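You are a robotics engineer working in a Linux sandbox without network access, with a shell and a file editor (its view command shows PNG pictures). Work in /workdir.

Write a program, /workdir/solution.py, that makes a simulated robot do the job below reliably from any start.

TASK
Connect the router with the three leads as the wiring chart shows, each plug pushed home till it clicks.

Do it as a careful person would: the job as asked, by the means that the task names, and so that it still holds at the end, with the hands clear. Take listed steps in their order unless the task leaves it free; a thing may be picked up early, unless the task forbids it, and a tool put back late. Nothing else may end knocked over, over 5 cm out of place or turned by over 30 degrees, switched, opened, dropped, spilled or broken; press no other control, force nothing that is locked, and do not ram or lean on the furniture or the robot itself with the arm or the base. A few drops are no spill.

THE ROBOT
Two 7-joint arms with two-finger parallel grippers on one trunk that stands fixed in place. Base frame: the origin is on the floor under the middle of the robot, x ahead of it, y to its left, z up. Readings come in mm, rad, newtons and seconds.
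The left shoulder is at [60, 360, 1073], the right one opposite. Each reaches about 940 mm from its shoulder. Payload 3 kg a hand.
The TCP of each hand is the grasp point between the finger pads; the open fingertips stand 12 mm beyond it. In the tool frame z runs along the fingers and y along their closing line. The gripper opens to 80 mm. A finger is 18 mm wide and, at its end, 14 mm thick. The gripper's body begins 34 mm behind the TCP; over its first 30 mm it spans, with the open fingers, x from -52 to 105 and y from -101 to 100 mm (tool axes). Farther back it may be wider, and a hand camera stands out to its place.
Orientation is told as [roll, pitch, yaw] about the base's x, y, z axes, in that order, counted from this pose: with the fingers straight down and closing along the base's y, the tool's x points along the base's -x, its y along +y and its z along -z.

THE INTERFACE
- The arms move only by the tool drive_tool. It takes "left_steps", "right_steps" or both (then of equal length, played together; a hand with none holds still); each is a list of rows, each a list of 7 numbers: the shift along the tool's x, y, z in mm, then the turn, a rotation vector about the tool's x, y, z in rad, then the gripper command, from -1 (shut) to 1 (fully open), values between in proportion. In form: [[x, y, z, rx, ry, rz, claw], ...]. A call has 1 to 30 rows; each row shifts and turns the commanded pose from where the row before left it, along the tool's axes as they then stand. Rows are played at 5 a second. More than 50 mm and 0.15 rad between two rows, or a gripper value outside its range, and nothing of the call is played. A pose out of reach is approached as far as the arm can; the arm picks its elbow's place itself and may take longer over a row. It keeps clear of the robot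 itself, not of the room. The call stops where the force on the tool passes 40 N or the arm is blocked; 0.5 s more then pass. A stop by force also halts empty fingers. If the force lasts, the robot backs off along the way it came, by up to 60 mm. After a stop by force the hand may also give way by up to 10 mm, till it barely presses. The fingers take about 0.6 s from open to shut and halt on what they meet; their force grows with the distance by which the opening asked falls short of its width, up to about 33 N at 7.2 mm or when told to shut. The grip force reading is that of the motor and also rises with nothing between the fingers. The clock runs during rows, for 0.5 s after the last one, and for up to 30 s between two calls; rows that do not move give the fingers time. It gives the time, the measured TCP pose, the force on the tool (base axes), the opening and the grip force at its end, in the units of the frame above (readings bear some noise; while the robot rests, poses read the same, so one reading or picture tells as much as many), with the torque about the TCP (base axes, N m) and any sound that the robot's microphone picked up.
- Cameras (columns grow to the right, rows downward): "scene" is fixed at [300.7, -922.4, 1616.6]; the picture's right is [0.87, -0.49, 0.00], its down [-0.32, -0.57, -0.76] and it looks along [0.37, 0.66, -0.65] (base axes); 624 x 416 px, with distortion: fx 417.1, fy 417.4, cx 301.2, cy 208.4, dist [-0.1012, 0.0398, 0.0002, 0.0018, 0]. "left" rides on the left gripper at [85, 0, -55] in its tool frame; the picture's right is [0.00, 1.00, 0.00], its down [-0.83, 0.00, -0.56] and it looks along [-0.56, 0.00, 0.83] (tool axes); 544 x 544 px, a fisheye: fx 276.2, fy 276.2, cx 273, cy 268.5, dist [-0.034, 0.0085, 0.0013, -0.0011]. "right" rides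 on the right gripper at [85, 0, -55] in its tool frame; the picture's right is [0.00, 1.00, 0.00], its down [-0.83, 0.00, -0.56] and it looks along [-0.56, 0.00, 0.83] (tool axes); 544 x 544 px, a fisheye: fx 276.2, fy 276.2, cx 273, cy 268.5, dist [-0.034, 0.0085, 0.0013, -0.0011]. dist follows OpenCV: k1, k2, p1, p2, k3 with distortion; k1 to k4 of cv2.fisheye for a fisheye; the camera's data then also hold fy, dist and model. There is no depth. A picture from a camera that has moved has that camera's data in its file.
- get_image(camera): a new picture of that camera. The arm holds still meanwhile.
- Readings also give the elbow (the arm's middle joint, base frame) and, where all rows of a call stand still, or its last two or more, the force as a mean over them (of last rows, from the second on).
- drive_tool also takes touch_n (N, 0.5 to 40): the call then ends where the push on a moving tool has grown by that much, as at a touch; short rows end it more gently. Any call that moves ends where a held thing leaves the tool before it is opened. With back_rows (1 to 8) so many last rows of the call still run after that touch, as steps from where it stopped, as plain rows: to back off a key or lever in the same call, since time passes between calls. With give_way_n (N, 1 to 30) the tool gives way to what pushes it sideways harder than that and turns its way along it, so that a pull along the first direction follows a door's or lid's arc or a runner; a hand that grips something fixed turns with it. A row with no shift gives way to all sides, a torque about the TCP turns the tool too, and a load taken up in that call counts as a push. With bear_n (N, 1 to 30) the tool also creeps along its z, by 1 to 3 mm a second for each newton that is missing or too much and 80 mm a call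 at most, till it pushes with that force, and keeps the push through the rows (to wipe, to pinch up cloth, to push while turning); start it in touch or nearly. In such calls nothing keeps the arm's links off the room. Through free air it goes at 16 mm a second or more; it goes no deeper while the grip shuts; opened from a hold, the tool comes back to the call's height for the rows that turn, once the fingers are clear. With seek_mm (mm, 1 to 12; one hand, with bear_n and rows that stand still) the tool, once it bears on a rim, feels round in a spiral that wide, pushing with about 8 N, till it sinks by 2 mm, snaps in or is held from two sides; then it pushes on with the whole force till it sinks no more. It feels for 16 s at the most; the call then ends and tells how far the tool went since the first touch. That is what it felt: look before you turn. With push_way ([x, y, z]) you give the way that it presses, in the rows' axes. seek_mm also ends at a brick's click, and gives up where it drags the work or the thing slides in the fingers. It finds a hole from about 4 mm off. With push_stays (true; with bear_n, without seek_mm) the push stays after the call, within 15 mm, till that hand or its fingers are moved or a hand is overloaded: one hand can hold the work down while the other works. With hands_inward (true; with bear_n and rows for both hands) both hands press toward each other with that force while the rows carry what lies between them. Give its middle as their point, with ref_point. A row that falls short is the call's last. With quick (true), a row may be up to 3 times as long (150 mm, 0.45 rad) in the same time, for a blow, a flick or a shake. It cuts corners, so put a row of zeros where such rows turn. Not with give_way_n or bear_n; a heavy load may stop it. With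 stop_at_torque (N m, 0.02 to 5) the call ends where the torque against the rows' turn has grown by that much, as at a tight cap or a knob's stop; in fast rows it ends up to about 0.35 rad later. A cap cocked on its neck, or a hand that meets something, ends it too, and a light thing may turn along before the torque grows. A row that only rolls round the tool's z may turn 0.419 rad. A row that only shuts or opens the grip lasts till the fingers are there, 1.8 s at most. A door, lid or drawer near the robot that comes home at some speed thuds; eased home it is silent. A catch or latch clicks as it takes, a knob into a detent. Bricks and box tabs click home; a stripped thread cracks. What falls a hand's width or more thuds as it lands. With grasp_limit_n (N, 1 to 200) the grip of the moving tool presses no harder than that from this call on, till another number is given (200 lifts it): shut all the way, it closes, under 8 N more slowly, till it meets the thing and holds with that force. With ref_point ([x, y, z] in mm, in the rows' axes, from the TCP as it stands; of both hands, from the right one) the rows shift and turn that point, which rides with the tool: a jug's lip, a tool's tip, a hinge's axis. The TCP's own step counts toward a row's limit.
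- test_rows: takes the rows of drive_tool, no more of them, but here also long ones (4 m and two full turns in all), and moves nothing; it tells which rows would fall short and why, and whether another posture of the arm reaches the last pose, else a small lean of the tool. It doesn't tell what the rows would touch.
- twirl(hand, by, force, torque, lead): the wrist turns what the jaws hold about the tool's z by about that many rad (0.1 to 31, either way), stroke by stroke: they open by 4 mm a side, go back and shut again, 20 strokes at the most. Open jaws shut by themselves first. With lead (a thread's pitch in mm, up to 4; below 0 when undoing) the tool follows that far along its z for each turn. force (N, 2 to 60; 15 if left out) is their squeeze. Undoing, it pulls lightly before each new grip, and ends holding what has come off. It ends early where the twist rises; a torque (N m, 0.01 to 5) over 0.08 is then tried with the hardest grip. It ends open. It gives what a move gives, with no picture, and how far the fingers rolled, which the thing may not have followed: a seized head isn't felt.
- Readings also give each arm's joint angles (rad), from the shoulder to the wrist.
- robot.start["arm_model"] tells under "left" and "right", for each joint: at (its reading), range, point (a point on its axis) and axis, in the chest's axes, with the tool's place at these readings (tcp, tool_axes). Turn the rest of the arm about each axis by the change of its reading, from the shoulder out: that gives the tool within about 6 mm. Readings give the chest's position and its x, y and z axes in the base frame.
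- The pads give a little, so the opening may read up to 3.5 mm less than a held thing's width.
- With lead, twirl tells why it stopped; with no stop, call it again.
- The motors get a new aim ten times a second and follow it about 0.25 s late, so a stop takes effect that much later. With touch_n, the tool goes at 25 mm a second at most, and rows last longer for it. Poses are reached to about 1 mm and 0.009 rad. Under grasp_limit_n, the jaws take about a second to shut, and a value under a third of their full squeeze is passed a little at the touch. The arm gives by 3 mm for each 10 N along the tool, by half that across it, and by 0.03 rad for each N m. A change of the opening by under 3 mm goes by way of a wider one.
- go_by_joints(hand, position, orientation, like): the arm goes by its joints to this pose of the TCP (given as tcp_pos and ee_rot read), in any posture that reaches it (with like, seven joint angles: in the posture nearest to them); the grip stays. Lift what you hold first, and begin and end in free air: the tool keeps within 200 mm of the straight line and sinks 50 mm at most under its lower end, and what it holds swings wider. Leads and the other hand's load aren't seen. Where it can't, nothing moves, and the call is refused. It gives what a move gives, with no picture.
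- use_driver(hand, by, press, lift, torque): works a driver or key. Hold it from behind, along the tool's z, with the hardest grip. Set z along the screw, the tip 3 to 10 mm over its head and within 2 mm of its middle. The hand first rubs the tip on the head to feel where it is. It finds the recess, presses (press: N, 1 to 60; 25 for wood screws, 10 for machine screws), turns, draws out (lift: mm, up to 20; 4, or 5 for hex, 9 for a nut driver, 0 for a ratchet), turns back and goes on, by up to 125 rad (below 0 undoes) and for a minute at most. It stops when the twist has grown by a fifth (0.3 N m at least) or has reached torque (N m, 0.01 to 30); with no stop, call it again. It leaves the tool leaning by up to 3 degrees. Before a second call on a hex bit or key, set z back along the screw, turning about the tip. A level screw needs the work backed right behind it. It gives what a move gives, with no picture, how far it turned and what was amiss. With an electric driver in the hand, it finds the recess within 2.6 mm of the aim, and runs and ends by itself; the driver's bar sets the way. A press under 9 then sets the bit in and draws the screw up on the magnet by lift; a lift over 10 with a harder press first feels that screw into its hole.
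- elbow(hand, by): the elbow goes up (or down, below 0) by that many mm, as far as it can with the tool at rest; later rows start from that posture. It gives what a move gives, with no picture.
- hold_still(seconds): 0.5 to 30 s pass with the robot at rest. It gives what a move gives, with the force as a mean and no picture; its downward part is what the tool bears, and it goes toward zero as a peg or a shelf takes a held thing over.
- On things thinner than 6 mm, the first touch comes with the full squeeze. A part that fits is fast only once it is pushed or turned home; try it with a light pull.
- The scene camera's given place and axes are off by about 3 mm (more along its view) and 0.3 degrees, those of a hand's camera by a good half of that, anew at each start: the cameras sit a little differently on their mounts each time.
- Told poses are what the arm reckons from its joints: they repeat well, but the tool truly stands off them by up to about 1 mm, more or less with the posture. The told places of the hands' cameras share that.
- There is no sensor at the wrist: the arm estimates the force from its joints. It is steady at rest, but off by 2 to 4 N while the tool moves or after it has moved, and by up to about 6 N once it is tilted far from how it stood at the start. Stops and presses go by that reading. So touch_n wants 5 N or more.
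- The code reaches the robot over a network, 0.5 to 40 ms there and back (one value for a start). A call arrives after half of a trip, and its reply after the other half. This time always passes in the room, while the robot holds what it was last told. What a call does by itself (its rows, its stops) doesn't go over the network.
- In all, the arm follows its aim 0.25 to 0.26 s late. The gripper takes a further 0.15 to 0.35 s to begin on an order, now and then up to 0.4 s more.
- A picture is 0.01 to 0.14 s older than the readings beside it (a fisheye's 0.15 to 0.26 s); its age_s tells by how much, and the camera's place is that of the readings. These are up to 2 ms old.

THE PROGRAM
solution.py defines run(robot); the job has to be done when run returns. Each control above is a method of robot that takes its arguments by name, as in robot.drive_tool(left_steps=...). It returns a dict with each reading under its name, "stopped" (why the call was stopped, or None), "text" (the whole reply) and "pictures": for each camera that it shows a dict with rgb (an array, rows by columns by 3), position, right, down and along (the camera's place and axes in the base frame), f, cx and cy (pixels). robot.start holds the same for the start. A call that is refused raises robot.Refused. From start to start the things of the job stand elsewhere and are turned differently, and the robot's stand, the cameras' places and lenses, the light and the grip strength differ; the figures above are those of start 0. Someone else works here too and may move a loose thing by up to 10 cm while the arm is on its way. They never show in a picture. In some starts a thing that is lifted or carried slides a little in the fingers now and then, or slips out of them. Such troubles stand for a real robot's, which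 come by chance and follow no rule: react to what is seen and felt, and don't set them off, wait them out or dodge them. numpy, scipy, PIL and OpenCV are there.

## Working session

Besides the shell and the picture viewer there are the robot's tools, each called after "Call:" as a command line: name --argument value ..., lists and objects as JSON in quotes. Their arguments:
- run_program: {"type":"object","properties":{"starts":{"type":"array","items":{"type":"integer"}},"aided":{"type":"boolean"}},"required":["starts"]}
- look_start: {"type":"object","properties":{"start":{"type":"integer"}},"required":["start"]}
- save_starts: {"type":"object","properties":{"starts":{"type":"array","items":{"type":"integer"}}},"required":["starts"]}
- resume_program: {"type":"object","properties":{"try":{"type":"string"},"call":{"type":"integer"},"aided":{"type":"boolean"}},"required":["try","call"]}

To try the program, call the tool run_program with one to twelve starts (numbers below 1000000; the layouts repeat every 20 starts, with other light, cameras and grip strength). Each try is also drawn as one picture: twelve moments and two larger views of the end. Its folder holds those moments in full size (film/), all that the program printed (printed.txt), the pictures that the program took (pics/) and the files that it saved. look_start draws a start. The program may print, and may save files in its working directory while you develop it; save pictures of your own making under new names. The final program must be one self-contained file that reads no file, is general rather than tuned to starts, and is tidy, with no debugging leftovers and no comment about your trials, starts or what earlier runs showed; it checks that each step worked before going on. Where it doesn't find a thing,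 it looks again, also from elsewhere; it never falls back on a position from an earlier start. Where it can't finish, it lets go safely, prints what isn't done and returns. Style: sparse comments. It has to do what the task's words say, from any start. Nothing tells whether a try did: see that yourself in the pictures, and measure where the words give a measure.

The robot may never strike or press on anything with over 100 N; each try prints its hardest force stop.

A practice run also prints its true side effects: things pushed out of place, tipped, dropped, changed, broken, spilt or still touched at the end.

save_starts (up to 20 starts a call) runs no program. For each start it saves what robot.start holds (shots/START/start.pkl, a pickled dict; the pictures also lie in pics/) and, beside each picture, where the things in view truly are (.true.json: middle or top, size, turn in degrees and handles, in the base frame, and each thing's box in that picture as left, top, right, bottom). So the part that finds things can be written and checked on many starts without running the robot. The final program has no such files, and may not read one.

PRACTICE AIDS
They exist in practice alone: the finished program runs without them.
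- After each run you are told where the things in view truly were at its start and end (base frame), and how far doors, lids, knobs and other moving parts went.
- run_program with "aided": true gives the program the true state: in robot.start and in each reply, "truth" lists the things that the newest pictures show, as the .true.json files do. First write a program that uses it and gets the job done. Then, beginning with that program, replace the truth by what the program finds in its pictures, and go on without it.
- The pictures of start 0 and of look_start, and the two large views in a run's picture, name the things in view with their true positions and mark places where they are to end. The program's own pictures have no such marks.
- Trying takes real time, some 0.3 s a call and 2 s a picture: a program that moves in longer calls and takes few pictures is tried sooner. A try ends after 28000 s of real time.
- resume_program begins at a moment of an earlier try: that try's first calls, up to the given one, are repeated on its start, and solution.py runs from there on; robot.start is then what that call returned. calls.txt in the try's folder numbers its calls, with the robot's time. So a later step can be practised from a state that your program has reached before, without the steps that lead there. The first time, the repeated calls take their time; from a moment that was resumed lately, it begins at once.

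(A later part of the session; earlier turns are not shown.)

```bash
cd /workdir && grep -n -B12 -A8 "40 N" runs/047_start4/log.txt | cut -c1-260 | head -80; wc -l src/*.py; cat build.sh
```

```text
171-163 233.6 p28    .drive  l [730.6, -58.5, 897.2] w26.2 F[2.8, 0.1, 0.2]  
172-164 235.5 p28    .drive  l [602.8, 144.5, 1016.9] w26.2 F[2.3, 0.0, -1.2]  
173-165 238.0 p28    .drive  r [702.6, -234.8, 907.0] w12.5 F[-0.6, -2.9, -0.3]  
174-165 238.0 p28 INSERT OUT true 0
175-166 239.1 p28    .drive  r [774.2, -234.8, 906.6] w12.5 F[-0.6, -0.8, 0.0]  
176-167 240.1 p28    .hold_ {'seconds': 0.5}  
177-168 240.1 p29    .truth right bla[783, -58, 860]y91t1 bla[779, -235, 904]y91t24 blu[702, 190, 806]y3t90 blu[732, -194, 806]y-171t90 rem[720, -400, 809]y160t0 yel[641, 190, 806]y0t90 yel[700, -186, 806]y-159t90
178-168 240.1 p29 HOLD black right 0.0
179-169 241.4 p29    .drive  r [772.8, -235.2, 881.6] w12.5 F[-0.6, -1.1, 0.5]  
180-170 251.5 p29    .drive {'bear_n': 20, 'seek_mm': 6} r [769.1, -235.0, 866.5] w12.5 F[-1.0, -1.8, -0.7] STOP stopped in row 3 (right hand): it sank and bears again, or is held from two sides; the commanded pose is now the measured one 
181-171 253.8 p29    .drive {'bear_n': 20} r [770.5, -234.9, 865.6] w12.5 F[-6.1, -3.5, 19.4]  
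182-172 256.1 p29    .drive {'bear_n': 20} r [773.1, -234.9, 863.2] w12.5 F[-5.5, -4.0, 19.7]  
183:173 257.2 p29    .drive {'bear_n': 20} r [775.3, -234.7, 860.7] w12.5 F[2.1, -1.3, -1.1] STOP stopped in row 3 (right hand): the force on the tool passed its limit at 40 N (the readings are from after the stop); the commanded pose is now the measured one H
184-174 258.5 p29    .drive  r [775.2, -234.8, 860.7] w26.6 F[-1.0, -1.3, -1.7]  
185-175 259.5 p29    .drive  r [734.2, -235.0, 895.5] w26.6 F[-0.2, -1.9, -2.4]  
186-176 261.0 p29    .drive  r [631.7, -354.7, 976.8] w26.6 F[-2.2, 0.1, 1.2]  
187-177 263.1 p29    .drive  l [672.0, 165.6, 976.3] w80.0 F[0.0, 0.9, -1.1] r [673.8, -213.3, 976.5] w80.0 F[-1.4, -2.8, 0.9]  
188-178 264.1 p29    .hold_ {'seconds': 0.5}  
189-179 264.1 p30    .truth left bla[783, -58, 860]y91t1 bla[782, -235, 862]y89t3 blu[702, 190, 806]y3t90 blu[732, -194, 806]y-171t90 rem[720, -400, 809]y160t0 yel[641, 190, 806]y0t90 yel[700, -186, 806]y-159t90
190-180 264.1 p31    .truth right bla[783, -58, 860]y91t1 bla[782, -235, 862]y89t3 blu[702, 190, 806]y3t90 blu[732, -194, 806]y-171t90 rem[720, -400, 809]y160t0 yel[641, 190, 806]y0t90 yel[700, -186, 806]y-159t90
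191-181 267.5 p31    .drive  l [601.7, 438.0, 1016.4] w80.0 F[-0.4, -0.9, -1.1] r [709.1, -166.4, 868.0] w0.0 F[-0.7, -0.4, -0.9]  
  108 src/a_geo.py
   89 src/b_sock.py
  190 src/c_lead.py
  139 src/d_arms.py
  135 src/e_plan.py
  398 src/f_job.py
 1059 total
cd /workdir; cat src/*.py > solution.py; [ "$1" = final ] || cat dbg.py >> solution.py; python3 -c "import ast;ast.parse(open('solution.py').read())"; wc -l solution.py
```

```bash
cd /workdir && cat src/d_arms.py src/f_job.py
```

```text
class Trouble(Exception):
    """A step that did not work."""


def angle_between(first, second):
    return Rotation.from_matrix(first.axes.T @ second.axes).magnitude()


def clicked(reply):
    return "snap" in str(reply.get("heard"))


class Arms:
    """The robot, with poses and views in the board frame once that is known.

    `held` gives, for each hand with a plug, the tool's pose in that plug's frame.
    """

    def __init__(self, robot):
        self.robot, self.state = robot, dict(robot.start)
        self.board = upright(0, 0, 0, 0)
        self.mounts = {hand: upright(0, 0, 0, 0) for hand in HANDS}
        self.opening = {hand: 80.0 for hand in HANDS}
        self.held, self.wood, self.at_rest = {}, {}, True

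    def tool(self, hand):
        axes = Rotation.from_euler("xyz", self.state[hand + "_ee_rot"]).as_matrix() @ DOWN
        return self.board.inverse() @ Frame(np.array(self.state[hand + "_tcp_pos"], float), axes)

    def width(self, hand):
        return self.state[hand + "_grip_width"]

    def rest(self, seconds):
        self.state.update(self.robot.hold_still(seconds=seconds))
        self.at_rest = True

    def raw_view(self, hand, picture=None):
        if not self.at_rest:
            self.rest(0.5)
        picture = picture or self.robot.get_image(camera=hand)["pictures"][hand]
        return View(hand, picture, self.board @ self.tool(hand), self.width(hand))

    def look(self, hand):
        view = self.raw_view(hand)
        view.camera = self.board.inverse() @ view.told @ self.mounts[hand]
        self.wood[hand] = add_colours(view, self.wood.get(hand))
        return view

    def rows(self, goals, step, swing=0.14):
        """Rows that take the hands straight to their goals, all together."""
        ways = {hand: self.tool(hand).inverse() @ goal for hand, goal in goals.items()}
        turns = {hand: Rotation.from_matrix(way.axes).as_rotvec() for hand, way in ways.items()}
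        count = max(max(np.linalg.norm(ways[hand].origin) / step, np.linalg.norm(turns[hand]) / swing) for hand in ways)
        count = min(int(count) + 1, 30)
        return {hand + "_steps": [[*(way.origin @ spin(turns[hand] * k / count) / count).tolist(),
                                   *(turns[hand] / count).tolist(), self.opening[hand] / 40 - 1] for k in range(count)]
                for hand, way in ways.items()}

    def drive(self, **arguments):
        reply = self.robot.drive_tool(**arguments)
        self.state.update(reply)
        self.at_rest = False
        for hand in list(self.held):
            if self.width(hand) < 10.5 and not clicked(reply):
                self.let_go(hand)
                raise Trouble(f"the plug slipped out of the {hand} hand")
        return reply

    def approach(self, goals, step):
        """Goes towards the goals, a dict of hand to pose, as far as the arms reach."""
        if stopped := self.drive(**self.rows(goals, step))["stopped"]:
            raise Trouble(stopped)

    def move(self, *legs, step=40.0):
        for goals in legs:
            self.approach(goals, step)
            for hand, goal in goals.items():
                if self.miss(hand, goal) > 12 or angle_between(self.tool(hand), goal) > 0.12:
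                    raise Trouble(f"the {hand} hand fell short")

    def miss(self, hand, goal):
        return np.linalg.norm(self.tool(hand).origin - goal.origin)

    def lower(self, hand, goal, slack=2.5):
        """Goes the last stretch gently and creeps at its end; an early touch is trouble."""
        *rows, last = self.rows({hand: goal}, step=12)[hand + "_steps"]
        creep = [value / 6 for value in last[:6]] + last[6:]
        self.drive(**{hand + "_steps": rows + [creep] * 6}, touch_n=10)
        if self.miss(hand, goal) > slack:
            raise Trouble(f"the {hand} hand ended {self.miss(hand, goal):.0f} mm off its goal")

    def grip(self, hand, opening):
        self.opening[hand] = opening
        self.drive(**{hand + "_steps": [[0, 0, 0, 0, 0, 0, opening / 40 - 1]] * 2})

    def take(self, hand, plug, narrowest, widest):
        self.grip(hand, 0.0)
        if not narrowest - 1.9 <= self.width(hand) <= widest + 0.5:
            self.let_go(hand)
            raise Trouble(f"the {hand} hand did not get the plug squarely")
        self.held[hand] = plug.inverse() @ self.tool(hand)

    def let_go(self, hand):
        self.held.pop(hand, None)
        self.grip(hand, 26.0)

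    def let_all_go(self):
        for hand in list(self.held):
            self.let_go(hand)

    def press(self, hand, force, *shifts, **options):
        """Presses the held plug down while the hand shifts along x."""
        axes = self.tool(hand).axes
        rows = [[*(X @ axes * step).tolist(), 0, 0, 0, -1] for shift in shifts for step in (shift, 0, 0)]
        return self.drive(**{hand + "_steps": rows}, bear_n=force, push_way=(-Z @ axes).tolist(), **options)

    def push(self, hand, home, pitch):
        """Feels for the hole and pushes the plug in; True if it clicks. One that jams askew is rocked upright."""
        reply = self.press(hand, 20, 0, seek_mm=6)
        if clicked(reply) or not reply["stopped"]:
            return clicked(reply)
        lean = pitch - 2 - 2 * (self.tool(hand).origin - home.origin)[0]
        for _ in range(min(2 + int(abs(lean) / 4), 7)):
            if clicked(reply) or self.tool(hand).origin[2] < home.origin[2] - 3:
                break
            reply = self.press(hand, 20, *np.sign(lean) * np.array([4.5, -2.5, 0]))
        if not reply["stopped"]:
            return clicked(self.press(hand, 3, 0, 0)) or clicked(reply)
        return clicked(reply)

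    def pull(self, hand, way):
        """Draws the hand on slowly till the lead is lightly taut."""
        row = [*(way @ self.tool(hand).axes * 1.5).tolist(), 0, 0, 0, -1]
        self.drive(**{hand + "_steps": [row] * 24}, touch_n=8)

    def reaches(self, goals):
        return "stretched" not in self.robot.test_rows(**self.rows(goals, step=60))["text"]


ASIDE = {"left": facing(-180, 400, 170), "right": facing(-180, -480, 170)}
SURVEYS = ({"left": facing(-110, 130, 130), "right": facing(-110, -250, 130)},
           {"left": facing(-125, -10, 150), "right": facing(-125, -370, 150)})
INSPECTION = {"left": facing(-125, 80, 120, pitch=25), "right": facing(-125, -190, 120, pitch=25)}
CALIBRATION = (((-60, 20, 85), -50, 8), ((-90, 0, 100), 35, 25), ((-45, -60, 70), 0, 8))
BEFORE = np.array([-70.0, 0, 42.0])
ROUNDS, PATIENCE = 40, 16


class Job:
    def __init__(self, robot):
        self.arms = Arms(robot)
        self.holes, self.holds = {}, {}
        self.filled = {}
        self.setbacks = dict.fromkeys(CHART, 0)
        self.in_hand, self.waiting, self.idle_rounds = None, {}, 0
        self.troubles = (Trouble, robot.Refused)

    def todo(self):
        return [colour for colour, names in CHART.items() if not all(name in self.filled for name in names)]

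    def seated(self, name):
        return Frame(self.holes[name] + Z * HALF_BODY, np.array([-Z, -Y, -X]).T)

    def planner(self, lead):
        return Planner(lead, self.holds[lead.colour], self.filled)

    def locate_sockets(self):
        arms = self.arms
        views = [arms.raw_view(hand, arms.robot.start["pictures"][hand]) for hand in HANDS]
        for shift in (0, 130, -130, None):
            rough, score = spot_router(views)
            if score > 0.7:
                arms.board, views = rough, []
                for poses in [{hand: facing(x, -50 + SIDE[hand] * (180 + y), z, SIDE[hand] * yaw, pitch)
                               for hand in HANDS} for (x, y, z), yaw, pitch in CALIBRATION] + [SURVEYS[0]]:
                    arms.move(poses)
                    views += [arms.raw_view(hand) for hand in HANDS]
                if fit := fit_board(views, rough):
                    arms.board, arms.mounts, self.holes = fit
                    return
            if shift is not None:
                arms.board = upright(0, 0, 0, 0)
                arms.move({hand: facing(650, shift + SIDE[hand] * 170, 1080) for hand in HANDS})
                views = [arms.raw_view(hand) for hand in HANDS]
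        raise Trouble("the sockets were not found")

    def choose_holds(self):
        """A hand that cannot reach its socket holds its plug so that the other hand can take it over."""
        for colour, names in CHART.items():
            self.holds[colour] = {hand: GRASP if self.arms.reaches({**ASIDE, hand: self.seated(name) @ GRASP})
                                  else OFFER for hand, name in zip(HANDS, names)}

    def survey(self):
        """The leads that are still to do, those on top and in front first."""
        arms, views = self.arms, []
        arms.opening = {hand: 80.0 for hand in HANDS}
        for poses in SURVEYS:
            arms.move(poses)
            views += [arms.look(hand) for hand in HANDS]
            maps = colour_maps(views)
            leads = [find_lead(views, maps, colour) for colour in self.todo()]
            if all(lead.whole for lead in leads):
                break
        return sorted(leads, key=lambda lead: (lead.covered, lead.path[:, 0].mean()) if lead.whole
                      else (not self.setbacks[lead.colour], FRONT))

    def look_again(self, hand, colour, plug, within=6):
        """The plug's pose from a close look."""
        view = self.arms.look(hand)
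        pose, misfit = fit_plug([view], colour, plug)
        if misfit > 0.2:
            guesses = plug_candidates(colour_maps([view])[colour])
            guess = min(guesses, key=lambda guess: np.linalg.norm(guess.origin - plug.origin), default=plug)
            pose, misfit = fit_plug([view], colour, guess)
        if misfit > 0.2 or np.linalg.norm(pose.origin - plug.origin) > within or angle_between(pose, plug) > 0.6:
            raise Trouble(f"the {colour} plug is not where it was seen")
        return pose

    def rake(self, lead, strokes):
        """Draws plugs that lie too near the devices towards the front with the shut fingers."""
        arms = self.arms
        for hand in strokes:
            arms.opening[hand] = 0.0
        arms.move({**ASIDE, **{hand: (edge @ RAKE).shifted(Z * 45) for hand, (edge, _) in strokes.items()}})
        for hand, (edge, _) in strokes.items():
            plug = self.look_again(hand, lead.colour, lead.plugs[hand])
            arms.lower(hand, (edge @ RAKE).shifted(plug.origin - lead.plugs[hand].origin))
        ends = {hand: upright(*(edge.origin - X * way), 0) @ RAKE for hand, (edge, way) in strokes.items()}
        arms.move(ends, step=15)
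        back = {hand: end.shifted([6, 0, 2]) for hand, end in ends.items()}
        arms.move(back, {hand: pose.shifted(Z * 60) for hand, pose in back.items()})

    def lay(self, places):
        """Lays the held plugs on the table, one after the other."""
        arms = self.arms
        tools = {hand: place @ arms.held[hand] for hand, place in places.items()}
        arms.move({hand: raised(tool) for hand, tool in tools.items()}, step=25)
        for hand, tool in tools.items():
            arms.move({hand: tool.shifted(Z * 20)}, step=20)
            arms.lower(hand, tool.shifted(Z), slack=25)
            arms.let_go(hand)
            arms.move({hand: tool.shifted(Z * 18)}, {hand: raised(tool, 50)})

    def tip_over(self, hand, place):
        """Rolls a lead that lay on its edge onto its flat side; the palm dips past the table's front."""
        arms = self.arms
        spot = squared(hand, -175, place.origin[1]).shifted(Z * 36)
        level, over, release = (Frame(spot.origin, turn(Y, -angle) @ spot.axes) @ arms.held[hand]
                                for angle in (0, 90, 65))
        arms.move({hand: level.shifted(Z * 75)}, step=20)
        arms.approach({hand: over.shifted(Z * 75)}, step=20)
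        arms.move({hand: release.shifted(Z * 30)}, step=20)
        arms.lower(hand, release, slack=8)
        arms.let_go(hand)
        arms.move({hand: level}, {hand: raised(level, 30)})

    def trail(self, hand, colour, place):
        """Draws the one held plug to the place till the other one lies on the table, where it cannot slide off."""
        arms, free = self.arms, OTHER[hand]
        low, inward = raised(place @ arms.held[hand]), -SIDE[hand] * Y
        top = low.shifted([np.mean(TOP_X) - low.origin[0], 0, 365])
        arms.opening[free] = 80.0
        for _ in range(3):
            arms.move({hand: low}, {free: SURVEYS[0][free]}, step=25)
            views = [arms.look(free)]
            lead = find_lead(views, colour_maps(views), colour)
            for plug in lead.plugs.values():
                if (plug.origin - place.origin) @ inward > 200:
                    return replace(lead, plugs={free: plug})
            arms.move({free: ASIDE[free]})
            for way in (140, 230):
                arms.approach({hand: top.shifted(inward * way)}, step=20)
            arms.rest(3)
            arms.move({hand: top.shifted(inward * 60 - Z * 150)}, step=20)
        return None

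    def pinch_up(self, lead, hand, hold):
        arms = self.arms
        arms.opening[hand] = WIDTH[lead.colour] + PLAY
        aside = {other: ASIDE[other] for other in HANDS if other not in arms.held}
        arms.move({**aside, hand: (lead.plugs[hand] @ hold).shifted(Z * 45)})
        plug = self.look_again(hand, lead.colour, lead.plugs[hand])
        arms.lower(hand, plug @ hold)
        arms.take(hand, plug, THICKNESS, np.hypot(WIDTH[lead.colour], THICKNESS))
        arms.move({hand: plug.shifted(Z * 25) @ hold}, step=20)

    def straighten(self, hand, place):
        """Pulls the bends out of a lead pinched at both ends and lays its right plug down; gives the left's place."""
        arms, free = self.arms, OTHER[hand]
        places = {hand: place, free: place @ upright(10 - LENGTH, 0, 0, np.pi)}
        tools = {side: places[side].shifted(Z * 20) @ arms.held[side] for side in HANDS}
        arms.move({hand: tools[hand], free: tools[free].shifted(SIDE[hand] * 40 * Y)}, step=20)
        arms.lower(free, tools[free], slack=8)
        arms.pull(free, SIDE[free] * Y)
        places[free] = place @ upright(-LENGTH - 5, 0, 0, np.pi)
        self.lay({"right": places["right"]})
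        arms.move({"right": ASIDE["right"]})
        return places["left"]

    def make_room(self, lead, others):
        """Moves a plug or two so that the lead comes nearer to being graspable; False if nothing helps."""
        planner = self.planner(lead)
        cramped = planner.cramped()
        places = {hand: place for hand in cramped if planner.pinch(hand) and (place := planner.place_nearby(hand))}
        strokes = {hand: stroke for hand in cramped if (stroke := planner.stroke(hand))
                   and not (hand in places and lead.plugs[hand].origin[0] < -140)}
        if len(strokes) == 2 and strokes["left"][0].origin[1] - strokes["right"][0].origin[1] < 280:
            del strokes[min(strokes, key=lambda hand: strokes[hand][1])]
        if strokes:
            self.rake(lead, strokes)
            return True
        for hand, place in places.items():
            self.pinch_up(lead, hand, planner.pinch(hand))
            self.lay({hand: place})
            return True
        for hand in cramped:
            for other in others:
                if other.whole and FRONT + 20 < other.plugs[hand].origin[0] < lead.plugs[hand].origin[0]:
                    if stroke := self.planner(other).stroke(hand, all_the_way=True):
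                        self.rake(other, {hand: stroke})
                        return True
        return False

    def lay_afresh(self, lead, hand, hold, place):
        arms, free = self.arms, OTHER[hand]
        self.pinch_up(lead, hand, hold)
        arms.move({hand: place.shifted([20, -140 * SIDE[hand], 100]) @ hold}, step=20)
        trailing = self.trail(hand, lead.colour, place)
        if trailing and (hold := self.planner(trailing).pinch(free)):
            self.pinch_up(trailing, free, hold)
            hand, place = "left", self.straighten(hand, place)
        if arms.width(hand) < WIDTH[lead.colour] - 1.9:
            self.tip_over(hand, place)
        else:
            self.lay({hand: place})

    def stretch(self, lead):
        """Lifts a lead that lies badly and lays it out straight; False if neither plug can be had."""
        planner = self.planner(lead)
        self.setbacks[lead.colour] += 1
        tries = self.setbacks[lead.colour]
        hands = list(lead.plugs)[::(-1) ** tries]
        for hand in hands:
            if hold := planner.pinch(hand):
                self.lay_afresh(lead, hand, hold, planner.place_at_end(hand, inward=40 * (tries // 2 % 3)))
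                return True
        for hand in hands:
            if stroke := planner.stroke(hand):
                self.rake(lead, {hand: stroke})
                return True
        return False

    def pick_up(self, lead):
        arms, colour, holds = self.arms, lead.colour, self.holds[lead.colour]
        order = sorted(HANDS, key=lambda hand: holds[hand] is OFFER)
        waiting = {order[1]: raised(lead.plugs[order[1]] @ holds[order[1]], 50)}
        for hand, within in zip(order, (6, 60)):
            arms.opening[hand] = WIDTH[colour] + PLAY
            arms.move({**waiting, hand: (lead.plugs[hand] @ holds[hand]).shifted(Z * 35)})
            plug = self.look_again(hand, colour, lead.plugs[hand], within)
            shift = np.linalg.norm(plug.origin - lead.plugs[hand].origin)
            if shift > 4 and not self.planner(lead).fits(plug @ holds[hand]):
                raise Trouble(f"there is no room to grasp the {colour} plug")
            tool = plug @ holds[hand]
            arms.move({hand: tool.shifted(Z * 18)})
            arms.lower(hand, tool)
            arms.take(hand, plug, WIDTH[colour], WIDTH[colour])
            clear = tool.shifted(Z * 30) if holds[hand] is OFFER else raised(tool)
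            arms.move({hand: tool.shifted(Z * 10)}, {hand: clear}, step=20)
        return order

    def check_hold(self, hand, colour):
        """By how many degrees the held plug's nose is turned away from the camera."""
        expected = self.arms.tool(hand) @ self.arms.held[hand].inverse()
        pose, misfit = fit_plug([self.arms.look(hand)], colour, expected, free=(0, 1, 2, 4))
        if misfit > 0.2:
            return 0.0
        off = expected.inverse() @ pose
        if abs(off.origin[0]) > 7:
            raise Trouble(f"the {colour} plug has slid in the {hand} hand")
        return -np.degrees(np.arcsin(off.axes[2, 0]))

    def insert(self, hand, colour, name):
        """Pushes the held plug in till it clicks, trying to either side in case it sits askew in the fingers."""
        arms, home = self.arms, self.seated(name) @ self.arms.held[hand]
        for offset in (0, -6, 5, 0, 10):
            arms.move({hand: home.shifted([offset, 0, BEFORE[2]])})
            pitch = self.check_hold(hand, colour)
            arms.move({hand: home.shifted([offset, 0, NOSE[colour] + 7])}, step=10)
            if arms.push(hand, home, pitch):
                self.filled[name] = hand
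                arms.let_go(hand)
                arms.move({hand: backed(arms.tool(hand), 55)})
                return
            arms.move({hand: arms.tool(hand).shifted(Z * 14)}, step=8)
        raise Trouble(f"the {colour} plug did not click into {name}")

    def hand_over(self, colour, giver, plug):
        """The other hand takes the plug from the opposite side, fingertips to fingertips."""
        arms, taker = self.arms, OTHER[giver]
        flipped = plug @ Frame(np.zeros(3), turn(X, 180))
        arms.opening[taker] = WIDTH[colour] + PLAY
        arms.move({taker: backed(flipped @ HALF, 260)})
        arms.move({giver: plug @ arms.held[giver], taker: backed(flipped @ HALF, 35)}, step=25)
        arms.lower(taker, flipped @ HALF)
        arms.take(taker, flipped, WIDTH[colour], WIDTH[colour])
        arms.let_go(giver)
        arms.move({giver: backed(arms.tool(giver), 120)}, {giver: ASIDE[giver]})

    def connect(self, lead):
        arms, colour = self.arms, lead.colour
        first, second = self.pick_up(lead)
        self.setbacks[colour] = 0
        names, side = dict(zip(HANDS, CHART[colour])), SIDE[first]
        along, passing = SOCKETS[names[first]], self.holds[colour][second] is OFFER
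        offered = Frame(np.array([-165, along - side * 185, 100]), turn(Z, -side * 90) @ turn(Y, 48))
        self.waiting = {second: (offered @ OFFER).shifted([0, -side * 50, -20]) if passing else Frame(
            np.array([-163, along - side * 258, 34]), turn(Z, -side * 114) @ slanted(-5))}
        arms.move({first: (self.seated(names[first]) @ GRASP).shifted(BEFORE), **self.waiting})
        self.insert(first, colour, names[first])
        along = SOCKETS[names[second]]
        arms.move({first: facing(-180, along + side * 380, 170, pitch=20)})
        if passing:
            self.hand_over(colour, second, offered)
        hand = first if passing else second
        arms.move({hand: (self.seated(names[second]) @ GRASP).shifted(BEFORE)})
        self.insert(hand, colour, names[second])
        arms.move({hand: facing(-150, along + SIDE[hand] * 120, 130, pitch=20)})

    def withdraw(self):
        """Takes held plugs out of the sockets and away from them."""
        for hand in list(self.arms.held):
            if (tool := self.arms.tool(hand)).origin[0] > -55:
                self.arms.move({hand: tool.shifted(Z * 28)}, step=8)
                self.arms.move({hand: tool.shifted(BEFORE)})

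    def take_back(self, lead):
        """Gets the lead back onto the table and the hands clear; a plug that is in alone is pulled first."""
        arms, colour = self.arms, lead.colour
        seated = {name: self.filled[name] for name in CHART[colour] if name in self.filled and colour in self.todo()}
        for hand in set(seated.values()) & set(arms.held):
            arms.let_go(hand)
        for hand in sorted(HANDS, key=lambda hand: -arms.tool(hand).origin[2]):
            if hand not in arms.held:
                if arms.tool(hand).origin[2] < 40:
                    arms.approach({hand: backed(arms.tool(hand), 45)}, step=40)
                arms.move({hand: ASIDE[hand]})
        self.withdraw()
        for name, hand in seated.items():
            if arms.held:
                arms.move(self.waiting)
            tool = self.seated(name) @ GRASP
            arms.opening[hand] = WIDTH[colour] + PLAY
            arms.move({hand: tool.shifted(BEFORE)}, {hand: backed(tool, 35)})
            arms.lower(hand, tool)
            del self.filled[name]
            arms.take(hand, self.seated(name), WIDTH[colour], WIDTH[colour])
            self.withdraw()
        if len(arms.held) == 2:
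            self.lay({hand: self.planner(lead).place_back(hand) for hand in HANDS})
        for hand in list(arms.held):
            place = self.planner(lead).place_at_end(hand)
            self.trail(hand, colour, place)
            self.lay({hand: place})

    def inspect(self):
        """Forgets any socket whose hole still shows."""
        self.arms.move(INSPECTION)
        views = [self.arms.look(hand) for hand in HANDS]
        for name in list(self.filled):
            socket = upright(*self.holes[name], 0)
            if any(find_hole(view, socket, name, 3, coarsest=2.3) is not None for view in views):
                print(f"{name} is empty again")
                del self.filled[name]

    def work_on(self, lead, others):
        """Takes the next step with the lead; False if there is none."""
        if self.setbacks[lead.colour] > PATIENCE:
            return False
        if any(name in self.filled for name in CHART[lead.colour]):
            self.take_back(lead)
            return True
        if not lead.whole or self.setbacks[lead.colour] % 3 == 2:
            return self.stretch(lead)
        if self.planner(lead).cramped():
            return self.make_room(lead, others) or self.stretch(lead)
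        self.connect(lead)
        return True

    def recover(self, lead):
        """Clears up after a step that went wrong; if that keeps failing too, the hands first let go."""
        self.setbacks[lead.colour] += 1
        for attempt in range(6):
            try:
                return self.take_back(lead)
            except self.troubles as trouble:
                print(f"Trying again: {trouble}")
                if attempt >= 2:
                    self.arms.let_all_go()
        raise Trouble("the hands did not get clear")

    def advance(self):
        """One step of the job; False once it is finished or no plug can be got at."""
        if self.todo():
            leads = self.survey()
            for lead in leads:
                self.in_hand = lead
                worked = self.work_on(lead, [other for other in leads if other is not lead])
                self.in_hand = None
                if worked:
                    return True
            self.idle_rounds += 1
            return self.idle_rounds < 3
        self.inspect()
        return bool(self.todo())

    def run(self):
        try:
            self.locate_sockets()
            self.choose_holds()
            for _ in range(ROUNDS):
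                try:
                    if not self.advance():
                        break
                except self.troubles as trouble:
                    print(f"Trying again: {trouble}")
                    lead, self.in_hand = self.in_hand, None
                    if lead:
                        self.recover(lead)
        except self.troubles as trouble:
            print(f"Giving up: {trouble}")
        for colour in self.todo():
            print(f"Not done: the {colour} lead from {CHART[colour][0]} to {CHART[colour][1]}")


def run(robot):
    Job(robot).run()
```

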